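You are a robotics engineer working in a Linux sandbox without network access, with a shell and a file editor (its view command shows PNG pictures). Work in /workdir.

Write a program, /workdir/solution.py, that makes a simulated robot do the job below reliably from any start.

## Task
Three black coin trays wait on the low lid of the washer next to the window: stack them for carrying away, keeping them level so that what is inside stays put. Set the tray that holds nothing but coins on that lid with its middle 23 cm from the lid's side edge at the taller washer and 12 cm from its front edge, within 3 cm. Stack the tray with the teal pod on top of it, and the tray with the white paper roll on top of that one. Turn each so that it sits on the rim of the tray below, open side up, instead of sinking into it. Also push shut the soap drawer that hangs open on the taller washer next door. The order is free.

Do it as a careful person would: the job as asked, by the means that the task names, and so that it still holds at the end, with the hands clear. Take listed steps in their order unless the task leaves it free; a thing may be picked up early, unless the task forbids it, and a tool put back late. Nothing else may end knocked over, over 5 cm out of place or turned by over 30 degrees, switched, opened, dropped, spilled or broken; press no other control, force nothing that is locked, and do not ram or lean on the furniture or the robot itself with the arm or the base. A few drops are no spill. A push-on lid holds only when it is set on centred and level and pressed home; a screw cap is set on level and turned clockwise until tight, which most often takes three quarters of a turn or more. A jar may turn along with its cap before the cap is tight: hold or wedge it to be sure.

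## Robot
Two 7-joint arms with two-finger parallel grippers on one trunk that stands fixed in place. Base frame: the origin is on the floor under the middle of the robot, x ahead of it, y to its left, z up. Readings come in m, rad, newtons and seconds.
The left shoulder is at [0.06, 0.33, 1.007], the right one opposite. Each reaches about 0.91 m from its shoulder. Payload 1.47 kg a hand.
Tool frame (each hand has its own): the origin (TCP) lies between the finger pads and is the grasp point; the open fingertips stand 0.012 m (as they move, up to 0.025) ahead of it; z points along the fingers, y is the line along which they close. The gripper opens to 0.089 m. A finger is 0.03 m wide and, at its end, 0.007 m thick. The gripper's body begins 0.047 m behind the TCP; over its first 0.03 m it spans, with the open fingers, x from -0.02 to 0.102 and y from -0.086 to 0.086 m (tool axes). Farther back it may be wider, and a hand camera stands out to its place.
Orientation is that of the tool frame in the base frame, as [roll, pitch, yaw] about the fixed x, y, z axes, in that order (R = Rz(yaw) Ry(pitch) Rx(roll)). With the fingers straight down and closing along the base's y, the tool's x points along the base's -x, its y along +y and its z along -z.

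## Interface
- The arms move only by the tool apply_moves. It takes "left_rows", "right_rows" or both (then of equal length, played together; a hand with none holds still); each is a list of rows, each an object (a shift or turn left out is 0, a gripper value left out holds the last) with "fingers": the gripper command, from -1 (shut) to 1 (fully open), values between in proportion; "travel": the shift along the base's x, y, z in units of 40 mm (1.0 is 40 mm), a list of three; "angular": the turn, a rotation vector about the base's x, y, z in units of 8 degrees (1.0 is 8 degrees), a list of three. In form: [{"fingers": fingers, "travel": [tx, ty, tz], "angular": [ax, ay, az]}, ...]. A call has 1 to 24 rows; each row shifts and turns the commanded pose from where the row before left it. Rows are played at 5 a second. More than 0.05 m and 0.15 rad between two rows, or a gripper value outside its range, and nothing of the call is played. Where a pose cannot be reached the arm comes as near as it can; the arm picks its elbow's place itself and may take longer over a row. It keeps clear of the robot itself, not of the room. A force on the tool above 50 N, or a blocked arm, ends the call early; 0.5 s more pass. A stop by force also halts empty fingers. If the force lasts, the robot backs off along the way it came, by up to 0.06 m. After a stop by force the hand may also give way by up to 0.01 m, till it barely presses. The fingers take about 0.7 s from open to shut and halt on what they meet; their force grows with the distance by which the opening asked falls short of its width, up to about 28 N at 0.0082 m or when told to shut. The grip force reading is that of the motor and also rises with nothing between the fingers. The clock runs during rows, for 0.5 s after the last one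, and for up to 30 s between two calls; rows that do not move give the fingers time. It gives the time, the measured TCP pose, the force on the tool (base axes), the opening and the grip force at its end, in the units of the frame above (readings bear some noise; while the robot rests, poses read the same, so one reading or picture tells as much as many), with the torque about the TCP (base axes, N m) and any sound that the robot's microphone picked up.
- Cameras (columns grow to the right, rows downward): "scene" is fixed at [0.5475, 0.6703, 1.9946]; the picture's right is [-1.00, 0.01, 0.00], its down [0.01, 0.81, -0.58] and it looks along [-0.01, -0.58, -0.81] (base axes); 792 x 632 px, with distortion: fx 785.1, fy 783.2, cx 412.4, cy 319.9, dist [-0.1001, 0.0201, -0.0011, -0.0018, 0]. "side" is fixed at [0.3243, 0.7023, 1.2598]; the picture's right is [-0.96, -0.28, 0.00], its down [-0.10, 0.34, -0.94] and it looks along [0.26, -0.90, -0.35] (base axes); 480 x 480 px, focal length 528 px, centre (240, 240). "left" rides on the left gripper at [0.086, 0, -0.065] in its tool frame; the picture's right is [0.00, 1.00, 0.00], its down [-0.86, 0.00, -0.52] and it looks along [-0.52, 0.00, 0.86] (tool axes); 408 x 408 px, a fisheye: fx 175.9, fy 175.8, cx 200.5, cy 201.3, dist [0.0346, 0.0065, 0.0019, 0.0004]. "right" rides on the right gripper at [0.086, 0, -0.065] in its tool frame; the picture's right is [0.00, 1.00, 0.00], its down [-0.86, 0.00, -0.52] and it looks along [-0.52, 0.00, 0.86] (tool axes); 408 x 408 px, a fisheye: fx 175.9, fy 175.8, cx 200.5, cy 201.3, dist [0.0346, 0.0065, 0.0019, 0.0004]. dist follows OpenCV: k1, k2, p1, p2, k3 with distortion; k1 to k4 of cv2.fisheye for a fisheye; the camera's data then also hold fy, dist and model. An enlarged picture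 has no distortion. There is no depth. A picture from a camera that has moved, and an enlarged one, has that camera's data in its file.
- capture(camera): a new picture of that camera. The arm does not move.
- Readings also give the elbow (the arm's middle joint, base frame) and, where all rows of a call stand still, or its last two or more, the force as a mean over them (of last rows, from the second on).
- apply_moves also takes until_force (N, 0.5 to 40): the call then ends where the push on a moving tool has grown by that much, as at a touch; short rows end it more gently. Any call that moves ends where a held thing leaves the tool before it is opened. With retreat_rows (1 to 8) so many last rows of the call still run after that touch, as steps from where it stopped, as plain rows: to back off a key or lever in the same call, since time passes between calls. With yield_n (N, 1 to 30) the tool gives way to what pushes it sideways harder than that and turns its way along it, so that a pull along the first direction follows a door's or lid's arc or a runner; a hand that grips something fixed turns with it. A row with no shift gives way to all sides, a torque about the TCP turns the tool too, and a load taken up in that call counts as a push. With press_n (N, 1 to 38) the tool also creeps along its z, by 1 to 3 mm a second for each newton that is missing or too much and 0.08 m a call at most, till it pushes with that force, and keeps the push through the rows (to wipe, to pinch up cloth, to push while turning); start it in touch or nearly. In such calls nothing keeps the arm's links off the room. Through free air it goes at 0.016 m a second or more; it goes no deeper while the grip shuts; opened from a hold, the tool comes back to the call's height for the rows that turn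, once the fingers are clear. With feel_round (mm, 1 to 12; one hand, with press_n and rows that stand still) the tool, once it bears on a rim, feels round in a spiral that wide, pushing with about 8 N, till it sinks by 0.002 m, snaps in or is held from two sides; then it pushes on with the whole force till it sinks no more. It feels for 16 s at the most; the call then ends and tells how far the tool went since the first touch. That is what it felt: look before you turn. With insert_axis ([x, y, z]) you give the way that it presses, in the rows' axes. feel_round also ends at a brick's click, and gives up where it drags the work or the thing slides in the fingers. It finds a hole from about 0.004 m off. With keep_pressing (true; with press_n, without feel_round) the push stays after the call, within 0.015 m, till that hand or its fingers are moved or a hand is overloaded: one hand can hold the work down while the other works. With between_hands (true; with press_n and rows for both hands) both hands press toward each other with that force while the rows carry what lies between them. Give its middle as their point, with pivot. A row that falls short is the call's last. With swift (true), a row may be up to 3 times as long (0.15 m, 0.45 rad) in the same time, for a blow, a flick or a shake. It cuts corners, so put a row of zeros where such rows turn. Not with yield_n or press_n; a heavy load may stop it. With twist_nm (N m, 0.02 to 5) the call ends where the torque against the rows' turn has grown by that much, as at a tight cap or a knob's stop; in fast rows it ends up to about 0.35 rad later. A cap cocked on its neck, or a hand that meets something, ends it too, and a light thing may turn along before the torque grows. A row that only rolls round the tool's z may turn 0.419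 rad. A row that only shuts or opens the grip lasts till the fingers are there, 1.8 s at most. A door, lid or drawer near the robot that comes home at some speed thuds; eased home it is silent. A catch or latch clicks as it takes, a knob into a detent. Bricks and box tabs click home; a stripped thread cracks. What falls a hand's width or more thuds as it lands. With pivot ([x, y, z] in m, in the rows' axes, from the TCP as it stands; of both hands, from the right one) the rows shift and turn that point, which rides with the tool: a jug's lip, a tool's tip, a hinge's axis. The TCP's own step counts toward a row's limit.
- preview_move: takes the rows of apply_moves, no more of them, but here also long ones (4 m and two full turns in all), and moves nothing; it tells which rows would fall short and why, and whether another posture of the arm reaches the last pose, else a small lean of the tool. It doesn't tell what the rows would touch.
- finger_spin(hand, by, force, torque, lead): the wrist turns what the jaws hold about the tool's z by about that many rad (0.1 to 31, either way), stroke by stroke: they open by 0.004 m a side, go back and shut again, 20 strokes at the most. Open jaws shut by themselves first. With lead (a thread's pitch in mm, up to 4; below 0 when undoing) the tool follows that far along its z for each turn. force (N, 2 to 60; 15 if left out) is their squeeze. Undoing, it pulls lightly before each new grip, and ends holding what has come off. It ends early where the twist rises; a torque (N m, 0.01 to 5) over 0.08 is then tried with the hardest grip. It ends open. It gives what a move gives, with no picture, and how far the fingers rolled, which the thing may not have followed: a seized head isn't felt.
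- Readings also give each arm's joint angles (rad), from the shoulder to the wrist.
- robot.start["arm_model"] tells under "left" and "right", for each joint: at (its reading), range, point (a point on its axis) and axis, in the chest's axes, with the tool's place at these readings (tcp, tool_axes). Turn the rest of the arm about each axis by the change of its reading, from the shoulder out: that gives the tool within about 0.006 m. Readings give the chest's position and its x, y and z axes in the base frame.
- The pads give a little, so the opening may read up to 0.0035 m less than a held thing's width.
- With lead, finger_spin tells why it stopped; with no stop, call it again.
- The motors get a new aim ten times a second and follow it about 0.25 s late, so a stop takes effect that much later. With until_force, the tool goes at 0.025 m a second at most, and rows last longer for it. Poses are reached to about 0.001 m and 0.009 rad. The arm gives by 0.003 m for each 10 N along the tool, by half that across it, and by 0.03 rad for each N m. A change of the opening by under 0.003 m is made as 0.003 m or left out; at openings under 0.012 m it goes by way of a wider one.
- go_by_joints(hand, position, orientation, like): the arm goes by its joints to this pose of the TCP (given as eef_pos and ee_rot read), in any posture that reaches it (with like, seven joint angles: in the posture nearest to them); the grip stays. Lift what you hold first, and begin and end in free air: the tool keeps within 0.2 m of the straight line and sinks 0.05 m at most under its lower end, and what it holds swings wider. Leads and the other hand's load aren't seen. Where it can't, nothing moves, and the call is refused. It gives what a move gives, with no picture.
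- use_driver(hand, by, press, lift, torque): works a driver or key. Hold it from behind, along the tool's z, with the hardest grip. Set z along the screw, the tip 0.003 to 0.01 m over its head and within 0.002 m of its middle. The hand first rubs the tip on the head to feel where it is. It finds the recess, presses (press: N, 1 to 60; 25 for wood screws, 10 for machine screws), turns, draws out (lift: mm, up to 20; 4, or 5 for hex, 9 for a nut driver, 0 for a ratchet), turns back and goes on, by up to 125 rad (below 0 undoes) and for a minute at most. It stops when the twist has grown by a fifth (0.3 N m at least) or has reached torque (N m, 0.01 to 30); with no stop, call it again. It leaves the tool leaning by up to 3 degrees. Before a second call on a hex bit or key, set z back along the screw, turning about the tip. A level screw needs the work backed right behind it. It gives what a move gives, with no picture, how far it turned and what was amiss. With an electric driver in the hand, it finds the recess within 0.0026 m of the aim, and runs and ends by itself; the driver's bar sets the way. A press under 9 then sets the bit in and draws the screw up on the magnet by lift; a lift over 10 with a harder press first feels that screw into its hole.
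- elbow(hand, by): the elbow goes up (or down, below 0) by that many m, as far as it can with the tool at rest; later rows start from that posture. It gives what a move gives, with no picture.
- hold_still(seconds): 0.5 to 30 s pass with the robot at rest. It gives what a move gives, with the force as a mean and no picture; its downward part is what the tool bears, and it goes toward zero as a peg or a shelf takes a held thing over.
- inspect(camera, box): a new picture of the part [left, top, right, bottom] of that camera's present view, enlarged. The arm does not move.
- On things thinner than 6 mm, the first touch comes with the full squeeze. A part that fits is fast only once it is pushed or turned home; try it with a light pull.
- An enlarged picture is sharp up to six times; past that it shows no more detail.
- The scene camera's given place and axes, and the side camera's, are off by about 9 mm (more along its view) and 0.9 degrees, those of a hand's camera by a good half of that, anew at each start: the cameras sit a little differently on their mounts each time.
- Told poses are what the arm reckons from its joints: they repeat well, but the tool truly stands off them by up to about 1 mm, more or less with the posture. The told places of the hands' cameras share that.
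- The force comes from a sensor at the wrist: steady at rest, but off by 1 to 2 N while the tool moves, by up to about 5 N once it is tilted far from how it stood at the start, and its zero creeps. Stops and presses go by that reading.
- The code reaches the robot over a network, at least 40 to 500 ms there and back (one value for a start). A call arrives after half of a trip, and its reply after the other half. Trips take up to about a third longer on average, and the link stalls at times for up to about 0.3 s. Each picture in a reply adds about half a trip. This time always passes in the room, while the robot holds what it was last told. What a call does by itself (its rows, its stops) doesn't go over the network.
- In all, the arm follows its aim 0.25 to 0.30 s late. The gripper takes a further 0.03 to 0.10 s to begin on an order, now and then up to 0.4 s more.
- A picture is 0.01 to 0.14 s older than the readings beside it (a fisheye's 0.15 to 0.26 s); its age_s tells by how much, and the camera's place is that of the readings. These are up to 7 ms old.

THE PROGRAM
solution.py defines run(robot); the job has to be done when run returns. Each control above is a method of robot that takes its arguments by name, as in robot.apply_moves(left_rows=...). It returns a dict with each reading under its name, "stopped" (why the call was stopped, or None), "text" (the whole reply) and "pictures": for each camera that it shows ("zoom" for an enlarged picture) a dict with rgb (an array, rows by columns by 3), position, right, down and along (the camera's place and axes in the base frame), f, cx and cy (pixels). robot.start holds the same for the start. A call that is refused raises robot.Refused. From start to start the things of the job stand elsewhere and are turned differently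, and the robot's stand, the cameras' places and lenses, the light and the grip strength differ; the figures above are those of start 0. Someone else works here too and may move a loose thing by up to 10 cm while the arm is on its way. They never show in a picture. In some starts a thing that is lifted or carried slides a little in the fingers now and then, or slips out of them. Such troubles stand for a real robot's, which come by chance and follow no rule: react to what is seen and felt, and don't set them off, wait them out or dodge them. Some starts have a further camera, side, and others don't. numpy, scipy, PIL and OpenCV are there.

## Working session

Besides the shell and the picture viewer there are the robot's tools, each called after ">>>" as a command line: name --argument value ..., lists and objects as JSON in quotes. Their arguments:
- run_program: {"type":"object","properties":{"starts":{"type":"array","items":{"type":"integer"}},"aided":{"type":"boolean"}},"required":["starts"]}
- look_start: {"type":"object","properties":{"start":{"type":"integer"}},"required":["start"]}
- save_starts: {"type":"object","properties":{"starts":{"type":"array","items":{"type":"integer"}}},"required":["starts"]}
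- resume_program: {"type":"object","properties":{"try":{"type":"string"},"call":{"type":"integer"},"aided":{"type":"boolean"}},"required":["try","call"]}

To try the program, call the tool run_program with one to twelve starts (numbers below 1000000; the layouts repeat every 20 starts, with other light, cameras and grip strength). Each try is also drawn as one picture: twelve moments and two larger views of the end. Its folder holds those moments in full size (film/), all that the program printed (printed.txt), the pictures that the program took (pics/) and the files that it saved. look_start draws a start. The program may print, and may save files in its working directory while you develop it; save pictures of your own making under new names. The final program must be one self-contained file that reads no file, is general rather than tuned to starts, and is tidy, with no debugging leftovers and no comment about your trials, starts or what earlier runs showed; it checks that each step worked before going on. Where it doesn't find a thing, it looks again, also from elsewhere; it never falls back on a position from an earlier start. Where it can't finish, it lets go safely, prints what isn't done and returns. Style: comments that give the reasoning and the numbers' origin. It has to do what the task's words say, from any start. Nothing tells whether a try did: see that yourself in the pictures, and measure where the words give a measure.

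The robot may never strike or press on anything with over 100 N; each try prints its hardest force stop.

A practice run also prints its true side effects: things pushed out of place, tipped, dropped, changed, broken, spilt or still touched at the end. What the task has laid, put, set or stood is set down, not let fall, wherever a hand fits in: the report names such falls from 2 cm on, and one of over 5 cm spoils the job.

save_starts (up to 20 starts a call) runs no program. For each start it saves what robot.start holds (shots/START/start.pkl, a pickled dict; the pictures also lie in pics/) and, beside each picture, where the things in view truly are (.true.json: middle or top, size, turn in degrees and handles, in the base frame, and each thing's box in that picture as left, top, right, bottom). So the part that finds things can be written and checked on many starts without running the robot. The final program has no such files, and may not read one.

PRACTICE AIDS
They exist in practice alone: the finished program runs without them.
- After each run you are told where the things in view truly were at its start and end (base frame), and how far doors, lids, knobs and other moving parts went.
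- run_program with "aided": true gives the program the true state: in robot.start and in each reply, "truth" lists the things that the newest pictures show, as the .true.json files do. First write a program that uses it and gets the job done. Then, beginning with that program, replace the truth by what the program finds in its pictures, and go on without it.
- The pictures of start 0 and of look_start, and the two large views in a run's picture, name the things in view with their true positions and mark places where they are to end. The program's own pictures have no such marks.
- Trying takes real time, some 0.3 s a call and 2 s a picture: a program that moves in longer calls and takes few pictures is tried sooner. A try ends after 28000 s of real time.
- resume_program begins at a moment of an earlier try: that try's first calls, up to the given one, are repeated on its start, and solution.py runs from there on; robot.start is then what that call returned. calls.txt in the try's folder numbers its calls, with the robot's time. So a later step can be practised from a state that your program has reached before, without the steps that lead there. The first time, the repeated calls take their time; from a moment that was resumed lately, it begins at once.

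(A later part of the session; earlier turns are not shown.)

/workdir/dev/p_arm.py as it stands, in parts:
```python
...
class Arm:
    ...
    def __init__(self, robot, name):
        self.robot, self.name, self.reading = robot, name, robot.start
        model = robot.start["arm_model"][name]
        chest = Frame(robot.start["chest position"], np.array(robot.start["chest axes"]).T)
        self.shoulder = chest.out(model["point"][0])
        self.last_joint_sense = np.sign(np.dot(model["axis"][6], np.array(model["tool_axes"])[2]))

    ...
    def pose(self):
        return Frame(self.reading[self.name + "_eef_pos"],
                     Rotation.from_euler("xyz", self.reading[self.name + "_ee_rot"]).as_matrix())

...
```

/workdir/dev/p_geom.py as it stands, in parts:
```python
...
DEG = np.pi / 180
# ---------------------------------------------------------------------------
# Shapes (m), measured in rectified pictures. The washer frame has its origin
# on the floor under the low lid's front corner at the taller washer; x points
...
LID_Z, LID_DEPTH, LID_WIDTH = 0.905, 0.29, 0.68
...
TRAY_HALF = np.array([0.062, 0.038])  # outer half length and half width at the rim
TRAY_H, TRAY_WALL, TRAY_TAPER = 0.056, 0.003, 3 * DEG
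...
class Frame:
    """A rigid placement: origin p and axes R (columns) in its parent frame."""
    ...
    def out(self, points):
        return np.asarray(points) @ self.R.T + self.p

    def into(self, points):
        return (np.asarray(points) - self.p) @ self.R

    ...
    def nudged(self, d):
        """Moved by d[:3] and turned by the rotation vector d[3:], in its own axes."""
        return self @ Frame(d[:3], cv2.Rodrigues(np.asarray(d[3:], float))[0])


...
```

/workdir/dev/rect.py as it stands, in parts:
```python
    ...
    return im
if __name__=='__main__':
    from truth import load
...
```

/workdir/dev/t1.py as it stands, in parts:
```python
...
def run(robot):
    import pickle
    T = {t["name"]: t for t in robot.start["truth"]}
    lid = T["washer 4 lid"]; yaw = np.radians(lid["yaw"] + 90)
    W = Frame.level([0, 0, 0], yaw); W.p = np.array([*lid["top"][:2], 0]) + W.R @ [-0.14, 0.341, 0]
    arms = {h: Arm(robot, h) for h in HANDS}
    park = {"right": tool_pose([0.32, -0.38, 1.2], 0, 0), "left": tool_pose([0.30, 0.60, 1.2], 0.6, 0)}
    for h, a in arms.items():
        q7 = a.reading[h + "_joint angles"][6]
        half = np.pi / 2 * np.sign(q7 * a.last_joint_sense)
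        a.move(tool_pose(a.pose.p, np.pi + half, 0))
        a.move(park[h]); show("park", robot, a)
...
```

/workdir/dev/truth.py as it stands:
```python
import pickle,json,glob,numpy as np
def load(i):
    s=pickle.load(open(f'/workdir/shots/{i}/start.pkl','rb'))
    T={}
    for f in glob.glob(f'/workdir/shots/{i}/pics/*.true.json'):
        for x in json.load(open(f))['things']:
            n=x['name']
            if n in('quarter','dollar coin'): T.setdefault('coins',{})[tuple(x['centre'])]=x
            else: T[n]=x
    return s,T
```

```bash
cd /workdir; cat > dev/p_see.py <<'E'


# ---------------------------------------------------------------------------
# Seeing
# ---------------------------------------------------------------------------
class View:
    """One picture and its camera. mount is the correction of the camera's told
    place; all views of one hand camera share it."""

    def __init__(self, picture, mount=None):
        red, green, blue = picture["rgb"].astype(np.float32).transpose(2, 0, 1)
        self.grey = (red + green + blue) / 3
        # Teal is poor in red with as much green as blue; the window has more blue.
        self.teal = (green - red - np.abs(blue - green)) / (green + 25)
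        self.told = Frame(picture["position"],
                          np.array([picture["right"], picture["down"], picture["along"]]).T)
        self.mount = np.zeros(6) if mount is None else mount
        self.focal = np.array([picture["f"], picture.get("fy", picture["f"])])
        self.centre = np.array([picture["cx"], picture["cy"]])
        self.model, self.dist = picture.get("model"), picture.get("dist")
        self.hidden = np.zeros(self.grey.shape, np.uint8)
        if self.model == "fisheye":  # its image circle fills the picture's width
            size = self.grey.shape[0]
            self.hidden[:] = 1
            cv2.circle(self.hidden, (size // 2, size // 2), size // 2 - 12, 0, -1)

    @property
    def camera(self):
        return self.told.nudged(self.mount)

    def project(self, points, camera=None):
        """Pixels of base-frame points; those far off the axis land outside the picture."""
        q = (camera or self.camera).into(points)
        off_axis = np.hypot(q[..., 0], q[..., 1]) + 1e-12
        angle = np.arctan2(off_axis, q[..., 2])
        if self.model == "fisheye":
            radius = angle * np.polyval([*self.dist[::-1], 1], np.minimum(angle, 1.6) ** 2)
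        else:
            radius = np.tan(np.minimum(angle, 1.4))
        if self.model == "radial":  # the tangential terms are under a pixel or two
            k1, k2, _, _, k3 = self.dist
            radius = radius * np.polyval([k3, k2, k1, 1], np.minimum(radius, 1.3) ** 2)
        return q[..., :2] * (radius / off_axis)[..., None] * self.focal + self.centre

    def mask(self, shapes, grow):
        """The hidden pixels plus the outlines of these convex shapes, grown by pixels."""
        mask = np.zeros_like(self.hidden)
        for points in shapes:
            cv2.fillConvexPoly(mask, cv2.convexHull(np.int32(np.round(self.project(points)))), 1)
        return cv2.dilate(mask, np.ones((2 * grow + 1,) * 2, np.uint8)) | self.hidden

    @staticmethod
    def at(image, pixels, order=1, outside=np.nan):
        return map_coordinates(image, [pixels[..., 1], pixels[..., 0]], order=order, cval=outside)

    def values(self, image, points):
        """An image's values at base-frame points; NaN where the view doesn't show them."""
        pixels = self.project(points)
        return np.where(self.at(self.hidden, pixels, 0, 1), np.nan, self.at(image, pixels))

    def darkness(self):
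        """1 for tray black, 0 for lid grey; the light metal fills over a quarter of a view."""
        lid = np.percentile(self.grey[self.hidden == 0], 75)
        return np.clip((0.55 - self.grey / lid) / 0.3, 0, 1)


def rounded_outline(half, radius, z):
    """A rectangle with round corners, counter-clockwise."""
    points = []
    for k, corner in enumerate([(1, 1), (-1, 1), (-1, -1), (1, -1)]):
        for a in np.linspace(k, k + 1, 4) * np.pi / 2:
            points.append([*(np.multiply(corner, half - radius)
                             + radius * np.array([np.cos(a), np.sin(a)])), z])
    return np.array(points)


def along_outline(corners, step):
    """Points about every step along a closed outline, and its direction there."""
    closed = np.vstack([corners, corners[:1]])
    run = np.r_[0, np.cumsum(np.linalg.norm(np.diff(closed, axis=0), axis=1))]
    s = np.arange(step / 2, run[-1], step)
    side = np.searchsorted(run, s) - 1
    direction = (closed[side + 1] - closed[side]) / (run[side + 1] - run[side])[:, None]
    return closed[side] + direction * (s - run[side])[:, None], direction


def on_panel(y, z):
    """Washer-frame points on the low washer's console, which leans back by 9 degrees."""
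    y, z = np.broadcast_arrays(y, z)
    return np.stack([LID_DEPTH + 0.162 * (z - LID_Z), y, z], -1)


class Outline:
    """A thing of known shape whose pose is fitted to its edges in pictures.
    give says how far it may be off, along and about its own axes."""

    ON_THE_FLAT = np.array([0.03, 0.03, 0, 0, 0, 0.3])

    def __init__(self, pose, give=ON_THE_FLAT):
        self.pose, self.give = pose, give

    def edges(self, view, reach, blocked):
        """Looks for the outline within reach pixels of where it should be. Gives for
        each point of it that the view can show: the point and the outline's direction
        (own frame), the pixel where the edge is (NaN if none) and its outward normal."""
        points, direction, middle = self.outline(view)
        pixel = view.project(self.pose.out(points))
        ahead = view.project(self.pose.out(points + 1e-4 * direction)) - pixel
        normal = ahead[:, ::-1] * [1, -1] / (np.linalg.norm(ahead, axis=1)[:, None] + 1e-12)
        normal *= np.sign(((pixel - view.project(self.pose.out(middle))) * normal).sum(1))[:, None]
        shown = view.at(blocked, pixel + 2 * normal, 0, 1) == 0
        points, direction, pixel, normal = (a[shown] for a in (points, direction, pixel, normal))

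        s = np.arange(-reach - 1.5, reach + 1.6, 0.25)
        line = pixel[:, None] + s[:, None] * normal[:, None]
        profile = np.where(view.at(blocked, line + 2 * normal[:, None], 0, 1), np.nan,
                           view.at(self.image(view), line))
        s = s[6:-6]  # an edge is about 3 pixels wide
        rise = np.nan_to_num(self.contrast(profile[:, :-12], profile[:, 12:]))
        peak = rise.argmax(1)
        weight = np.clip(rise - 0.6 * rise.max(1)[:, None], 0, None) * (abs(s - s[peak, None]) < 2)
        offset = (weight * s).sum(1) / (weight.sum(1) + 1e-9)
        offset[(rise.max(1) <= 0) | (peak == 0) | (peak == len(s) - 1)] = np.nan
        return points, direction, pixel + offset[:, None] * normal, normal

    def support(self, views, others):
        """The share of the outline that the pictures confirm, in the worse of its two
        main directions; None if too little of it is in view to tell."""
        hits, directions = [], []
        for view in views:
            points, direction, found, _ = self.edges(view, 4, view.mask(others, 2))
            hits.append(np.linalg.norm(found - view.project(self.pose.out(points)), axis=1) < 1.5)
            directions.append(np.abs(direction).argmax(1))
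        hits, directions = np.concatenate(hits), np.concatenate(directions)
        groups = [hits[directions == axis] for axis in self.MAIN_AXES]
        return min(g.mean() for g in groups) if min(map(len, groups)) >= 8 else None


class TrayOutline(Outline):
    """A tray's black silhouette against the light lid."""

    # The body as its silhouette shows it: 1 mm inside the bevelled rim, 3 mm more at the foot.
    BODY = np.vstack([rounded_outline(TRAY_HALF - 0.0009, 0.011, TRAY_H - 0.0015),
                      rounded_outline(TRAY_HALF - 0.0036, 0.006, 0.0)])
    MAIN_AXES = (0, 1)

    def outline(self, view):
        eye, middle = self.pose.into(view.camera.p), self.BODY.mean(0)
        across = np.linalg.svd((middle - eye)[None])[2][1:]
        rays = self.BODY - eye
        hull = ConvexHull(rays @ across.T / (rays @ (middle - eye))[:, None]).vertices
        return *along_outline(self.BODY[hull], 0.004), middle

    @staticmethod
    def image(view):
        return view.grey

    @staticmethod
    def contrast(inside, outside):
        return (outside - inside) * ((inside < 0.7 * outside) & (outside - inside > 15))


class PanelOutline(Outline):
    """The teal field of the low washer's console; its pose is the washer frame."""

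    FIELD = on_panel([-0.042, -0.391, -0.391, -0.216, -0.196, -0.042],
                     [0.942, 0.942, 1.049, 1.049, 1.037, 1.037])
    MAIN_AXES = (1, 2)

    def outline(self, view):
        return *along_outline(self.FIELD, 0.006), self.FIELD.mean(0)

    @staticmethod
    def image(view):
        return view.teal

    @staticmethod
    def contrast(inside, outside):
        return (inside - outside) * (inside - outside > 0.08)


def bodies(poses):
    return [pose.out(TrayOutline.BODY) for pose in poses]


def fit(views, things, others=(), reaches=(9, 5, 3), calibrate=False):
    """Moves the things onto their edges in the views, from coarse to fine. others are
    shapes in the way. With calibrate, the views' shared mount correction is fitted too:
    seen with several headings, its error shifts things each time another way."""
    # The hand cameras are told to be off by about 5 mm and 0.5 degrees.
    mount_give = np.array([0.004] * 3 + [0.007] * 3) * calibrate
    give = np.concatenate([thing.give for thing in things] + [mount_give])
    free = give > 0
    first_poses, first_mount = [thing.pose for thing in things], views[0].mount.copy()

    def place(x):
        d = np.zeros(len(give))
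        d[free] = x * give[free]
        for k, thing in enumerate(things):
            thing.pose = first_poses[k].nudged(d[6 * k:6 * k + 6])
        views[0].mount[:] = first_mount + d[-6:]

    def misfit(x, marks, scale):
        place(x)
        cameras = {view: view.camera for view in views}
        off = np.concatenate([((view.project(thing.pose.out(points), cameras[view]) - found)
                               * normal).sum(1) for view, thing, points, found, normal in marks])
        # Cauchy's loss, so that stray edges count for little.
        return np.r_[np.sign(off) * np.sqrt(np.log1p((off / scale) ** 2)), x]

    x = np.zeros(free.sum())
    for reach in reaches:
        marks = []
        for view, thing in itertools.product(views, things):
            rest = [t.pose for t in things if t is not thing and isinstance(t, TrayOutline)]
            blocked = view.mask([*others, *bodies(rest)], 2)
            points, _, found, normal = thing.edges(view, reach, blocked)
            ok = ~np.isnan(found[:, 0])
            marks.append((view, thing, points[ok], found[ok], normal[ok]))
        x = least_squares(misfit, x, args=(marks, reach / 4), method="lm", ftol=1e-4).x
        place(x)


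def match(maps, pattern, step, yaws):
    """Scores a pattern at every cell of a grid and every yaw. The pattern's rows are
    (x, y, index of a map, weight)."""
    pad = int(np.hypot(pattern[:, 0], pattern[:, 1]).max() / step) + 2
    padded = [np.pad(m.astype(np.float32), pad) for m in maps]
    nx, ny = maps[0].shape
    scores = np.zeros((len(yaws), nx, ny), np.float32)
    for score, yaw in zip(scores, yaws):
        turned = pattern[:, :2] @ Frame.level([0, 0, 0], yaw).R[:2, :2].T
        for (i, j), (k, weight) in zip(np.int32(np.round(turned / step)) + pad, pattern[:, 2:]):
            score += weight * padded[int(k)][i:i + nx, j:j + ny]
    return scores


def grid(xs, ys, z):
    return np.stack(np.broadcast_arrays(xs[:, None], ys[None, :], z), -1)


def rough_washer(views):
    """The washer frame to a centimetre or two, or None: the placement at which the two
    washers' panels fall on teal and the cream and grey around them don't."""
    ys = np.linspace(-0.06, -0.37, 8)
    teal = on_panel(ys[:, None], [0.96, 0.99, 1.025]).reshape(-1, 3)
    around = np.vstack([on_panel(ys[:, None], [0.92, 1.07]).reshape(-1, 3),
                        on_panel(np.array([-0.015, -0.42])[:, None], [0.96, 0.99, 1.025]).reshape(-1, 3)])
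    weights = np.tile(np.r_[np.full(len(teal), 1 / len(teal)), np.full(len(around), -1 / len(around))], 2)
    points = np.vstack([teal, around])
    points = np.vstack([points, points + [-0.29, 0.55, -0.037]])  # the taller washer's panel
    heights, level = np.unique(points[:, 2].round(3), return_inverse=True)

    step, yaws = 0.01, np.arange(-90, 91, 2.5) * DEG  # anywhere in reach, facing the robot
    xs, ys = np.arange(-0.3, 1.4, step), np.arange(-1.4, 1.4, step)
    images = [cv2.GaussianBlur(np.clip((view.teal - 0.08) / 0.12, 0, 1), (0, 0), 1) for view in views]
    maps = [sum(np.nan_to_num(view.values(image, grid(xs, ys, z))) for view, image in zip(views, images))
            for z in heights]
    scores = match(maps, np.c_[points[:, :2], level, weights], step, yaws)
    k, i, j = np.unravel_index(scores.argmax(), scores.shape)
    # One whole panel in one view scores about 0.7; only several agreeing views fix a place.
    return Frame.level([xs[i], ys[j], 0], yaws[k]) if scores.max() > 1.0 else None


def rough_trays(views, washer, z):
    """Likely places, best first, of trays that stand at height z. In the plane of its rim
    a tray is a ring that is dark in every view and has light around it in some view."""
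    step, yaws = 0.003, np.arange(-90, 90, 5) * DEG
    xs, ys = np.arange(-0.06, LID_DEPTH + 0.04, step), np.arange(-LID_WIDTH - 0.06, 0.06, step)
    plane = washer.out(grid(xs, ys, z + TRAY_H))
    dark = np.ma.masked_invalid([view.values(view.darkness(), plane) for view in views])
    pattern = []
    for index, (grow, sign) in enumerate([(-0.006, 1), (0.008, -1)]):
        ring = along_outline(rounded_outline(TRAY_HALF + grow, 0.011 + grow, 0), 0.008)[0]
        pattern += [[x, y, index, sign / len(ring)] for x, y, _ in ring]
    scores = match([dark.mean(0).filled(0), dark.min(0).filled(0.5)], np.array(pattern), step, yaws)
    scores[:, (xs < 0) | (xs > LID_DEPTH)] = 0
    scores[:, :, (ys < -LID_WIDTH) | (ys > 0)] = 0
    found = []
    while scores.max() > 0.4 and len(found) < 5:
        k, i, j = np.unravel_index(scores.argmax(), scores.shape)
        found.append(washer @ Frame.level([xs[i], ys[j], z], yaws[k]))
        scores[:, np.hypot(xs[:, None] - xs[i], ys - ys[j]) < 0.06] = 0
    return found


def contents_seen(views, pose):
    """How much a tray looks like each kind. The roll's top is the one bright patch at rim
    height on which the views agree; the pod shows as teal from at least one of them."""
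    xs, ys = np.linspace(-0.052, 0.052, 27), np.linspace(-0.028, 0.028, 15)
    top, low = pose.out(grid(xs, ys, 0.061)), pose.out(grid(xs, ys, 0.025))
    dark = np.ma.masked_invalid([view.values(view.darkness(), top) for view in views])
    roll = (dark.max(0).filled(1) < 0.05).mean() / 0.35  # the disc covers 35 % of the grid
    pod = max((view.values(view.teal, low) > 0.15).mean() for view in views) / 0.15
    return {"roll": min(roll, 1), "pod": min(pod, 1), "coins": 1 - min(max(roll, pod), 1)}
E
cat > dev/test_w.py <<'E'
import sys,time; sys.path.insert(0,'dev')
from truth import *
exec(open('dev/p_geom.py').read()+open('dev/p_see.py').read().replace("return Frame.level([xs[i], ys[j], 0], yaws[k]) if scores.max() > 1.0 else None","m=scores.max(); scores[:,np.hypot(xs[:,None]-xs[i],ys-ys[j])<0.15]=0; return Frame.level([xs[i], ys[j], 0], yaws[k]),m,scores.max()"))
def trueW(T):
    lid = T["washer 4 lid"]; W = Frame.level([0, 0, 0], np.radians(lid["yaw"] + 90)); W.p = np.array([*lid["top"][:2], 0]) + W.R @ [-0.14, 0.341, 0]; return W
if __name__=='__main__':
  for i in map(int,sys.argv[1:]):
    s,T=load(i); W=trueW(T); out=f'{i} '
    for cams in (['scene','left','right'],['left','right']):
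        t=time.time(); F,m,m2=rough_washer([View(s['pictures'][c]) for c in cams])
        out+=f"| {(W.into(F.p)[:2]*1000).round()} {np.degrees(F.yaw-W.yaw):.1f} s {m:.2f}/{m2:.2f} "
    print(out,f'{time.time()-t:.1f}s')
E
python3 dev/test_w.py $(seq 0 19)
```

```text
0 | [-10. -10.] 0.0 s 3.37/1.85 | [-10.  10.] -2.5 s 2.54/1.56  0.5s
1 | [-10.   0.] -2.5 s 2.74/1.34 | [-10.   0.] -2.5 s 2.13/1.32  0.5s
2 | [10.  0.] 0.0 s 3.55/1.93 | [-10.  10.] -2.5 s 2.97/1.70  0.5s
3 | [-10. -20.] 0.0 s 3.18/1.86 | [-10.   0.] 0.0 s 2.22/1.42  0.5s
4 | [ -6. -11.] 0.0 s 3.61/2.11 | [ -6. -11.] 0.0 s 2.32/1.43  0.5s
5 | [  0. -10.] 0.0 s 2.89/1.52 | [  0. -10.] 0.0 s 2.11/1.27  0.5s
6 | [-13.   4.] 0.0 s 3.19/1.79 | [-13. -10.] 0.0 s 1.82/1.24  0.5s
7 | [10.  0.] 0.0 s 3.47/1.94 | [10.  0.] 0.0 s 2.82/1.53  0.5s
8 | [ 10. -10.] 0.0 s 3.37/2.04 | [0. 0.] 0.0 s 2.54/1.45  0.5s
9 | [-13. -10.] 0.0 s 2.66/1.37 | [-6. 11.] -2.5 s 2.01/1.17  0.5s
10 | [8. 3.] 0.0 s 3.19/1.97 | [-20.   3.] 0.0 s 2.15/1.29  0.5s
11 | [10. 10.] 0.0 s 4.07/2.57 | [10. 10.] 0.0 s 2.87/1.70  0.5s
12 | [ -6. -10.] 0.0 s 3.46/2.13 | [-6.  4.] 0.0 s 2.56/1.27  0.5s
13 | [-10. -10.] 0.0 s 3.85/1.78 | [0. 0.] 0.0 s 3.03/1.60  0.5s
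14 | [  0. -20.] 0.0 s 3.48/1.86 | [-10.   0.] -2.5 s 2.57/1.57  0.5s
15 | [  8. -24.] 2.5 s 2.79/1.67 | [ -6. -10.] 0.0 s 2.27/1.20  0.5s
16 | [10.  0.] 0.0 s 3.86/2.39 | [10. 10.] 0.0 s 2.74/1.79  0.5s
17 | [20. 20.] 0.0 s 4.04/2.53 | [ 0. 10.] -2.5 s 2.79/1.76  0.5s
18 | [ 0. 10.] 0.0 s 3.58/1.96 | [10. 10.] 0.0 s 2.80/1.60  0.5s
19 | [10.  0.] 0.0 s 4.08/2.19 | [ 10. -20.] 2.5 s 2.60/1.64  0.5s
```

```bash
cd /workdir; ls dev runs; cat dev/p_geom.py dev/p_arm.py
```

```text
dev:
cal1.py
lib0.py
m0.png
m1.npy
m1.png
m2.png
m3.png
mont.py
p_arm.py
p_geom.py
p_see.py
rect.py
rect2.py
rect3.py
rect4.py
t1.py
test_w.py
truth.py
vis0.py

runs:
002_start1
003_start1
004_start1
005_start1
006_start1
007_start0
007_start10
007_start12
007_start19
007_start4
007_start7
import itertools

import cv2
import numpy as np
from scipy.ndimage import map_coordinates
from scipy.optimize import least_squares
from scipy.spatial import ConvexHull
from scipy.spatial.transform import Rotation

HANDS = ("right", "left")
UP = np.array([0.0, 0.0, 1.0])
DEG = np.pi / 180

# ---------------------------------------------------------------------------
# Shapes (m), measured in rectified pictures. The washer frame has its origin
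# on the floor under the low lid's front corner at the taller washer; x points
# into the washer and y toward the taller one. Where that frame lies is found
# anew in each run.
# ---------------------------------------------------------------------------
LID_Z, LID_DEPTH, LID_WIDTH = 0.905, 0.29, 0.68
GOAL = np.array([0.12, -0.23, LID_Z])  # from the task's words

FURNITURE = np.array([  # boxes as (low corner, high corner)
    [[0.000, -LID_WIDTH, 0.0], [0.8, 0.000, LID_Z]],  # low washer
    [[0.285, -LID_WIDTH, 0.0], [0.8, 0.000, 1.155]],  # its console with the keys
    [[-0.070, -0.600, 0.0], [0.0, -0.080, 0.820]],    # its door
    [[0.000, 0.008, 0.0], [0.8, 2.000, 1.120]],       # the taller washers
    [[-0.070, 0.120, 0.0], [0.0, 2.000, 0.720]],      # their doors, widest part
    [[-0.070, 0.190, 0.0], [0.0, 2.000, 0.830]],      # their doors, top part
    [[-2.000, -1.500, 0.0], [0.8, -0.720, 2.500]],    # the window
])
DRAWER_SWEEP = np.array([[-0.18, 0.005, 0.73], [0.0, 0.15, 0.86]])  # all it can fill

TRAY_HALF = np.array([0.062, 0.038])  # outer half length and half width at the rim
TRAY_H, TRAY_WALL, TRAY_TAPER = 0.056, 0.003, 3 * DEG
ORDER = ("coins", "pod", "roll")  # bottom to top
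# What a finger inside a tray has to keep off, as a box in the tray's frame:
# coins and pod may lie anywhere on the floor, the roll stands near the middle.
CONTENTS = {"coins": np.array([[-0.06, -0.036, 0], [0.06, 0.036, 0.010]]),
            "pod": np.array([[-0.06, -0.036, 0], [0.06, 0.036, 0.026]]),
            "roll": np.array([[-0.032, -0.030, 0], [0.032, 0.030, 0.063]])}
TRAY_BOX = np.array([[*-TRAY_HALF, 0], [*TRAY_HALF, TRAY_H]])

FULL_OPEN = 0.089


class CannotFinish(Exception):
    """A step can't be done, or can't be done safely."""


class Frame:
    """A rigid placement: origin p and axes R (columns) in its parent frame."""

    def __init__(self, p, R):
        self.p, self.R = np.asarray(p, float), np.asarray(R, float)

    @staticmethod
    def level(p, yaw):
        c, s = np.cos(yaw), np.sin(yaw)
        return Frame(p, [[c, -s, 0], [s, c, 0], [0, 0, 1]])

    @property
    def yaw(self):
        return np.arctan2(self.R[1, 0], self.R[0, 0])

    @property
    def tilt(self):
        return np.arccos(np.clip(self.R[2, 2], -1, 1))

    def out(self, points):
        return np.asarray(points) @ self.R.T + self.p

    def into(self, points):
        return (np.asarray(points) - self.p) @ self.R

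    def inverse(self):
        return Frame(-self.p @ self.R, self.R.T)

    def __matmul__(self, other):
        return Frame(self.out(other.p), self.R @ other.R)

    def shifted(self, by):
        return Frame(self.p + by, self.R)

    def nudged(self, d):
        """Moved by d[:3] and turned by the rotation vector d[3:], in its own axes."""
        return self @ Frame(d[:3], cv2.Rodrigues(np.asarray(d[3:], float))[0])


def wrap(angle, period=2 * np.pi):
    return (angle + period / 2) % period - period / 2


def tool_pose(p, yaw, lean, roll=0.0):
    """The tool pointing down, leaning toward the heading yaw, its camera on the
    far side. There the camera looks straight down at a lean of 31 degrees, and
    the last joint is near the middle of its range."""
    return Frame(p, Rotation.from_euler("ZXY", [yaw, roll, -lean]).as_matrix()
                 @ np.diag([1.0, -1.0, -1.0]))


def box_distance(points, box):
    """Signed distance of each point from an axis-aligned box."""
    d = np.maximum(box[0] - points, points - box[1])
    return np.linalg.norm(np.maximum(d, 0), axis=-1) + np.minimum(d.max(-1), 0)


def box_points(low, high, step=0.02):
    """Points over the surface of a box."""
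    axes = [np.linspace(a, b, int(np.ceil(abs(b - a) / step)) + 1) for a, b in zip(low, high)]
    grid = np.array(list(itertools.product(*axes)))
    return grid[((grid == low) | (grid == high)).any(1)]


def hand_parts(opening):
    """The hand as convex parts in the tool frame: (fingers, everything else).
    Measured in one hand's pictures of the other. The linkage brings the tips
    forward and the knuckles inward as it shuts."""
    at = [0.0, 0.026, 0.076, FULL_OPEN]
    tip = np.interp(opening, at, [0.025, 0.025, 0.017, 0.013])
    knuckle = [np.interp(opening, at, [0.052, 0.063, 0.082, 0.086]),
               np.interp(opening, at, [-0.036, -0.044, -0.060, -0.068])]
    fingers, rest = [], []
    for side in (1, -1):
        mirror = np.array([1, side, 1])
        fingers.append(box_points([-0.016, opening / 2, tip - 0.05],
                                  [0.016, opening / 2 + 0.012, tip], 0.013) * mirror)
        link = np.linspace([opening / 2 + 0.012, tip - 0.041], knuckle, 4)
        link = np.vstack([link, [0.05, knuckle[1] - 0.02]])
        rest.append(np.array([[x, y, z] for x in (-0.008, 0.008) for y, z in link]) * mirror)
    body = box_points([-1, -0.052, -0.155], [1, 0.052, -0.047], 0.027)
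    body = body[np.isin(np.round(body[:, 0], 6), [-1, 1]) | (abs(body[:, 0]) < 0.014)]
    body[:, 0] *= np.interp(body[:, 2], [-0.155, -0.047], [0.038, 0.025])
    rest += [body,
             box_points([-0.058, -0.018, -0.12], [-0.036, 0.018, -0.083]),    # box on its back
             box_points([0.075, -0.014, -0.098], [0.108, 0.014, -0.062]),     # camera
             box_points([-0.04, -0.053, -0.30], [0.04, 0.053, -0.155], 0.04)]  # flange and wrist
    return fingers, rest


# ---------------------------------------------------------------------------
# Moving an arm
# ---------------------------------------------------------------------------
class Arm:
    """One arm: its readings, its reach and straight moves of its tool."""

    # From the arm model: the sixth joint lies this far behind the TCP and off
    # the tool's axis. Upper arm and forearm stretch to 0.649 m; the span keeps
    # off that end and off the folded elbow.
    WRIST_BACK, WRIST_OFF, SPAN = 0.247, 0.076, (0.22, 0.637)

    def __init__(self, robot, name):
        self.robot, self.name, self.reading = robot, name, robot.start
        model = robot.start["arm_model"][name]
        chest = Frame(robot.start["chest position"], np.array(robot.start["chest axes"]).T)
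        self.shoulder = chest.out(model["point"][0])
        self.last_joint_sense = np.sign(np.dot(model["axis"][6], np.array(model["tool_axes"])[2]))

    @property
    def pose(self):
        return Frame(self.reading[self.name + "_eef_pos"],
                     Rotation.from_euler("xyz", self.reading[self.name + "_ee_rot"]).as_matrix())

    @property
    def opening(self):
        return self.reading[self.name + "_gripper_width"]

    @property
    def force(self):
        return np.array(self.reading[self.name + "_wrist_force"])

    def heading_off(self, pose):
        """The tool's heading, counted from the direction away from the shoulder."""
        away = pose.p - self.shoulder
        return wrap(np.arctan2(pose.R[0, 1], -pose.R[1, 1]) - np.arctan2(away[1], away[0]))

    def span(self, pose):
        """How far the arm has to stretch from its shoulder to its sixth joint."""
        d = pose.into(self.shoulder) + [0, 0, self.WRIST_BACK]
        return np.hypot(np.hypot(d[0], d[1]) - self.WRIST_OFF, d[2])

    def reaches(self, pose):
        return (self.SPAN[0] < self.span(pose) < self.SPAN[1]
                and abs(self.heading_off(pose)) < 135 * DEG)

    @staticmethod
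    def between(a, b, fractions):
        turn = Rotation.from_matrix(b.R @ a.R.T).as_rotvec()
        return [Frame(a.p + f * (b.p - a.p), cv2.Rodrigues(f * turn)[0] @ a.R) for f in fractions]

    @staticmethod
    def apart(a, b):
        return np.linalg.norm(b.p - a.p), Rotation.from_matrix(b.R @ a.R.T).magnitude()

    @staticmethod
    def rows(poses):
        """The interface's rows (units of 40 mm and 8 degrees) through these poses."""
        return [{"travel": ((b.p - a.p) / 0.04).tolist(),
                 "angular": (Rotation.from_matrix(b.R @ a.R.T).as_rotvec() / (8 * DEG)).tolist()}
                for a, b in zip(poses, poses[1:])]

    def play(self, rows, **options):
        """Plays rows; gives the reason if they were stopped early."""
        for first in range(0, len(rows), 24):
            self.reading = self.robot.apply_moves(**{self.name + "_rows": rows[first:first + 24]},
                                                  **options)
            if self.reading["stopped"]:
                return self.reading["stopped"]
        return None

    def would_reach(self, poses):
        reply = self.robot.preview_move(**{self.name + "_rows": self.rows([self.pose] + poses)})
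        return "fall short" not in reply["text"]

    def move(self, goal, step=0.04, turn=0.13, **options):
        """A straight move with a soft start and end; step (m) and turn (rad) are the
        most in one row. Two still rows let the lagging arm settle for a picture."""
        far, angle = self.apart(self.pose, goal)
        count = int(np.ceil(max(far / step, angle / turn) + 1.5))
        speeds = np.minimum(np.minimum(np.arange(count) + 1, count - np.arange(count)) / 2, 1)
        poses = self.between(self.pose, goal, np.r_[0, np.cumsum(speeds) / speeds.sum()])
        return self.play(self.rows(poses) + [{}] * 2, **options)

    def feel(self, by, step, force):
        """Creeps by this shift till the push has grown by force; true if it did."""
        count = int(np.ceil(np.linalg.norm(by) / step))
        return self.play([{"travel": (by / count / 0.04).tolist()}] * count, until_force=force)

    def set_fingers(self, opening):
        self.play([{"fingers": float(np.clip(2 * opening / FULL_OPEN - 1, -1, 1))}] * 3)
```

```bash
cd /workdir; cat dev/p_see.py
```

```text
# ---------------------------------------------------------------------------
# Seeing
# ---------------------------------------------------------------------------
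class View:
    """One picture and its camera. mount is the correction of the camera's told
    place; all views of one hand camera share it."""

    def __init__(self, picture, mount=None):
        red, green, blue = picture["rgb"].astype(np.float32).transpose(2, 0, 1)
        self.grey = (red + green + blue) / 3
        # Teal is poor in red with as much green as blue; the window has more blue.
        self.teal = (green - red - np.abs(blue - green)) / (green + 25)
        self.told = Frame(picture["position"],
                          np.array([picture["right"], picture["down"], picture["along"]]).T)
        self.mount = np.zeros(6) if mount is None else mount
        self.focal = np.array([picture["f"], picture.get("fy", picture["f"])])
        self.centre = np.array([picture["cx"], picture["cy"]])
        self.model, self.dist = picture.get("model"), picture.get("dist")
        self.hidden = np.zeros(self.grey.shape, np.uint8)
        if self.model == "fisheye":  # its image circle fills the picture's width
            size = self.grey.shape[0]
            self.hidden[:] = 1
            cv2.circle(self.hidden, (size // 2, size // 2), size // 2 - 12, 0, -1)

    @property
    def camera(self):
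        return self.told.nudged(self.mount)

    def project(self, points, camera=None):
        """Pixels of base-frame points; those far off the axis land outside the picture."""
        q = (camera or self.camera).into(points)
        off_axis = np.hypot(q[..., 0], q[..., 1]) + 1e-12
        angle = np.arctan2(off_axis, q[..., 2])
        if self.model == "fisheye":
            radius = angle * np.polyval([*self.dist[::-1], 1], np.minimum(angle, 1.6) ** 2)
        else:
            radius = np.tan(np.minimum(angle, 1.4))
        if self.model == "radial":  # the tangential terms are under a pixel or two
            k1, k2, _, _, k3 = self.dist
            radius = radius * np.polyval([k3, k2, k1, 1], np.minimum(radius, 1.3) ** 2)
        return q[..., :2] * (radius / off_axis)[..., None] * self.focal + self.centre

    def mask(self, shapes, grow):
        """The hidden pixels plus the outlines of these convex shapes, grown by pixels."""
        mask = np.zeros_like(self.hidden)
        for points in shapes:
            cv2.fillConvexPoly(mask, cv2.convexHull(np.int32(np.round(self.project(points)))), 1)
        return cv2.dilate(mask, np.ones((2 * grow + 1,) * 2, np.uint8)) | self.hidden

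    @staticmethod
    def at(image, pixels, order=1, outside=np.nan):
        return map_coordinates(image, [pixels[..., 1], pixels[..., 0]], order=order, cval=outside)

    def values(self, image, points):
        """An image's values at base-frame points; NaN where the view doesn't show them."""
        pixels = self.project(points)
        return np.where(self.at(self.hidden, pixels, 0, 1), np.nan, self.at(image, pixels))

    def darkness(self):
        """1 for tray black, 0 for lid grey; the light metal fills over a quarter of a view."""
        lid = np.percentile(self.grey[self.hidden == 0], 75)
        return np.clip((0.55 - self.grey / lid) / 0.3, 0, 1)


def rounded_outline(half, radius, z):
    """A rectangle with round corners, counter-clockwise."""
    points = []
    for k, corner in enumerate([(1, 1), (-1, 1), (-1, -1), (1, -1)]):
        for a in np.linspace(k, k + 1, 4) * np.pi / 2:
            points.append([*(np.multiply(corner, half - radius)
                             + radius * np.array([np.cos(a), np.sin(a)])), z])
    return np.array(points)


def along_outline(corners, step):
    """Points about every step along a closed outline, and its direction there."""
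    closed = np.vstack([corners, corners[:1]])
    run = np.r_[0, np.cumsum(np.linalg.norm(np.diff(closed, axis=0), axis=1))]
    s = np.arange(step / 2, run[-1], step)
    side = np.searchsorted(run, s) - 1
    direction = (closed[side + 1] - closed[side]) / (run[side + 1] - run[side])[:, None]
    return closed[side] + direction * (s - run[side])[:, None], direction


def on_panel(y, z):
    """Washer-frame points on the low washer's console, which leans back by 9 degrees."""
    y, z = np.broadcast_arrays(y, z)
    return np.stack([LID_DEPTH + 0.162 * (z - LID_Z), y, z], -1)


class Outline:
    """A thing of known shape whose pose is fitted to its edges in pictures.
    give says how far it may be off, along and about its own axes."""

    ON_THE_FLAT = np.array([0.03, 0.03, 0, 0, 0, 0.3])

    def __init__(self, pose, give=ON_THE_FLAT):
        self.pose, self.give = pose, give

    def edges(self, view, reach, blocked):
        """Looks for the outline within reach pixels of where it should be. Gives for
        each point of it that the view can show: the point and the outline's direction
        (own frame), the pixel where the edge is (NaN if none) and its outward normal."""
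        points, direction, middle = self.outline(view)
        pixel = view.project(self.pose.out(points))
        ahead = view.project(self.pose.out(points + 1e-4 * direction)) - pixel
        normal = ahead[:, ::-1] * [1, -1] / (np.linalg.norm(ahead, axis=1)[:, None] + 1e-12)
        normal *= np.sign(((pixel - view.project(self.pose.out(middle))) * normal).sum(1))[:, None]
        shown = view.at(blocked, pixel + 2 * normal, 0, 1) == 0
        points, direction, pixel, normal = (a[shown] for a in (points, direction, pixel, normal))

        s = np.arange(-reach - 1.5, reach + 1.6, 0.25)
        line = pixel[:, None] + s[:, None] * normal[:, None]
        profile = np.where(view.at(blocked, line + 2 * normal[:, None], 0, 1), np.nan,
                           view.at(self.image(view), line))
        s = s[6:-6]  # an edge is about 3 pixels wide
        rise = np.nan_to_num(self.contrast(profile[:, :-12], profile[:, 12:]))
        peak = rise.argmax(1)
        weight = np.clip(rise - 0.6 * rise.max(1)[:, None], 0, None) * (abs(s - s[peak, None]) < 2)
        offset = (weight * s).sum(1) / (weight.sum(1) + 1e-9)
        offset[(rise.max(1) <= 0) | (peak == 0) | (peak == len(s) - 1)] = np.nan
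        return points, direction, pixel + offset[:, None] * normal, normal

    def support(self, views, others):
        """The share of the outline that the pictures confirm, in the worse of its two
        main directions; None if too little of it is in view to tell."""
        hits, directions = [], []
        for view in views:
            points, direction, found, _ = self.edges(view, 4, view.mask(others, 2))
            hits.append(np.linalg.norm(found - view.project(self.pose.out(points)), axis=1) < 1.5)
            directions.append(np.abs(direction).argmax(1))
        hits, directions = np.concatenate(hits), np.concatenate(directions)
        groups = [hits[directions == axis] for axis in self.MAIN_AXES]
        return min(g.mean() for g in groups) if min(map(len, groups)) >= 8 else None


class TrayOutline(Outline):
    """A tray's black silhouette against the light lid."""

    # The body as its silhouette shows it: 1 mm inside the bevelled rim, 3 mm more at the foot.
    BODY = np.vstack([rounded_outline(TRAY_HALF - 0.0009, 0.011, TRAY_H - 0.0015),
                      rounded_outline(TRAY_HALF - 0.0036, 0.006, 0.0)])
    MAIN_AXES = (0, 1)

    def outline(self, view):
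        eye, middle = self.pose.into(view.camera.p), self.BODY.mean(0)
        across = np.linalg.svd((middle - eye)[None])[2][1:]
        rays = self.BODY - eye
        hull = ConvexHull(rays @ across.T / (rays @ (middle - eye))[:, None]).vertices
        return *along_outline(self.BODY[hull], 0.004), middle

    @staticmethod
    def image(view):
        return view.grey

    @staticmethod
    def contrast(inside, outside):
        return (outside - inside) * ((inside < 0.7 * outside) & (outside - inside > 15))


class PanelOutline(Outline):
    """The teal field of the low washer's console; its pose is the washer frame."""

    FIELD = on_panel([-0.042, -0.391, -0.391, -0.216, -0.196, -0.042],
                     [0.942, 0.942, 1.049, 1.049, 1.037, 1.037])
    MAIN_AXES = (1, 2)

    def outline(self, view):
        return *along_outline(self.FIELD, 0.006), self.FIELD.mean(0)

    @staticmethod
    def image(view):
        return view.teal

    @staticmethod
    def contrast(inside, outside):
        return (inside - outside) * (inside - outside > 0.08)


def bodies(poses):
    return [pose.out(TrayOutline.BODY) for pose in poses]


def fit(views, things, others=(), reaches=(9, 5, 3), calibrate=False):
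    """Moves the things onto their edges in the views, from coarse to fine. others are
    shapes in the way. With calibrate, the views' shared mount correction is fitted too:
    seen with several headings, its error shifts things each time another way."""
    # The hand cameras are told to be off by about 5 mm and 0.5 degrees.
    mount_give = np.array([0.004] * 3 + [0.007] * 3) * calibrate
    give = np.concatenate([thing.give for thing in things] + [mount_give])
    free = give > 0
    first_poses, first_mount = [thing.pose for thing in things], views[0].mount.copy()

    def place(x):
        d = np.zeros(len(give))
        d[free] = x * give[free]
        for k, thing in enumerate(things):
            thing.pose = first_poses[k].nudged(d[6 * k:6 * k + 6])
        views[0].mount[:] = first_mount + d[-6:]

    def misfit(x, marks, scale):
        place(x)
        cameras = {view: view.camera for view in views}
        off = np.concatenate([((view.project(thing.pose.out(points), cameras[view]) - found)
                               * normal).sum(1) for view, thing, points, found, normal in marks])
        # Cauchy's loss, so that stray edges count for little.
        return np.r_[np.sign(off) * np.sqrt(np.log1p((off / scale) ** 2)), x]

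    x = np.zeros(free.sum())
    for reach in reaches:
        marks = []
        for view, thing in itertools.product(views, things):
            rest = [t.pose for t in things if t is not thing and isinstance(t, TrayOutline)]
            blocked = view.mask([*others, *bodies(rest)], 2)
            points, _, found, normal = thing.edges(view, reach, blocked)
            ok = ~np.isnan(found[:, 0])
            marks.append((view, thing, points[ok], found[ok], normal[ok]))
        x = least_squares(misfit, x, args=(marks, reach / 4), method="lm", ftol=1e-4).x
        place(x)


def match(maps, pattern, step, yaws):
    """Scores a pattern at every cell of a grid and every yaw. The pattern's rows are
    (x, y, index of a map, weight)."""
    pad = int(np.hypot(pattern[:, 0], pattern[:, 1]).max() / step) + 2
    padded = [np.pad(m.astype(np.float32), pad) for m in maps]
    nx, ny = maps[0].shape
    scores = np.zeros((len(yaws), nx, ny), np.float32)
    for score, yaw in zip(scores, yaws):
        turned = pattern[:, :2] @ Frame.level([0, 0, 0], yaw).R[:2, :2].T
        for (i, j), (k, weight) in zip(np.int32(np.round(turned / step)) + pad, pattern[:, 2:]):
            score += weight * padded[int(k)][i:i + nx, j:j + ny]
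    return scores


def grid(xs, ys, z):
    return np.stack(np.broadcast_arrays(xs[:, None], ys[None, :], z), -1)


def rough_washer(views):
    """The washer frame to a centimetre or two, or None: the placement at which the two
    washers' panels fall on teal and the cream and grey around them don't."""
    ys = np.linspace(-0.06, -0.37, 8)
    teal = on_panel(ys[:, None], [0.96, 0.99, 1.025]).reshape(-1, 3)
    around = np.vstack([on_panel(ys[:, None], [0.92, 1.07]).reshape(-1, 3),
                        on_panel(np.array([-0.015, -0.42])[:, None], [0.96, 0.99, 1.025]).reshape(-1, 3)])
    weights = np.tile(np.r_[np.full(len(teal), 1 / len(teal)), np.full(len(around), -1 / len(around))], 2)
    points = np.vstack([teal, around])
    points = np.vstack([points, points + [-0.29, 0.55, -0.037]])  # the taller washer's panel
    heights, level = np.unique(points[:, 2].round(3), return_inverse=True)

    step, yaws = 0.01, np.arange(-90, 91, 2.5) * DEG  # anywhere in reach, facing the robot
    xs, ys = np.arange(-0.3, 1.4, step), np.arange(-1.4, 1.4, step)
    images = [cv2.GaussianBlur(np.clip((view.teal - 0.08) / 0.12, 0, 1), (0, 0), 1) for view in views]
    maps = [sum(np.nan_to_num(view.values(image, grid(xs, ys, z))) for view, image in zip(views, images))
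            for z in heights]
    scores = match(maps, np.c_[points[:, :2], level, weights], step, yaws)
    k, i, j = np.unravel_index(scores.argmax(), scores.shape)
    # One whole panel in one view scores about 0.7; only several agreeing views fix a place.
    return Frame.level([xs[i], ys[j], 0], yaws[k]) if scores.max() > 1.0 else None


def rough_trays(views, washer, z):
    """Likely places, best first, of trays that stand at height z. In the plane of its rim
    a tray is a ring that is dark in every view and has light around it in some view."""
    step, yaws = 0.003, np.arange(-90, 90, 5) * DEG
    xs, ys = np.arange(-0.06, LID_DEPTH + 0.04, step), np.arange(-LID_WIDTH - 0.06, 0.06, step)
    plane = washer.out(grid(xs, ys, z + TRAY_H))
    dark = np.ma.masked_invalid([view.values(view.darkness(), plane) for view in views])
    pattern = []
    for index, (grow, sign) in enumerate([(-0.006, 1), (0.008, -1)]):
        ring = along_outline(rounded_outline(TRAY_HALF + grow, 0.011 + grow, 0), 0.008)[0]
        pattern += [[x, y, index, sign / len(ring)] for x, y, _ in ring]
    scores = match([dark.mean(0).filled(0), dark.min(0).filled(0.5)], np.array(pattern), step, yaws)
    scores[:, (xs < 0) | (xs > LID_DEPTH)] = 0
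    scores[:, :, (ys < -LID_WIDTH) | (ys > 0)] = 0
    found = []
    while scores.max() > 0.4 and len(found) < 5:
        k, i, j = np.unravel_index(scores.argmax(), scores.shape)
        found.append(washer @ Frame.level([xs[i], ys[j], z], yaws[k]))
        scores[:, np.hypot(xs[:, None] - xs[i], ys - ys[j]) < 0.06] = 0
    return found


def contents_seen(views, pose):
    """How much a tray looks like each kind. The roll's top is the one bright patch at rim
    height on which the views agree; the pod shows as teal from at least one of them."""
    xs, ys = np.linspace(-0.052, 0.052, 27), np.linspace(-0.028, 0.028, 15)
    top, low = pose.out(grid(xs, ys, 0.061)), pose.out(grid(xs, ys, 0.025))
    dark = np.ma.masked_invalid([view.values(view.darkness(), top) for view in views])
    roll = (dark.max(0).filled(1) < 0.05).mean() / 0.35  # the disc covers 35 % of the grid
    pod = max((view.values(view.teal, low) > 0.15).mean() for view in views) / 0.15
    return {"roll": min(roll, 1), "pod": min(pod, 1), "coins": 1 - min(max(roll, pod), 1)}
```

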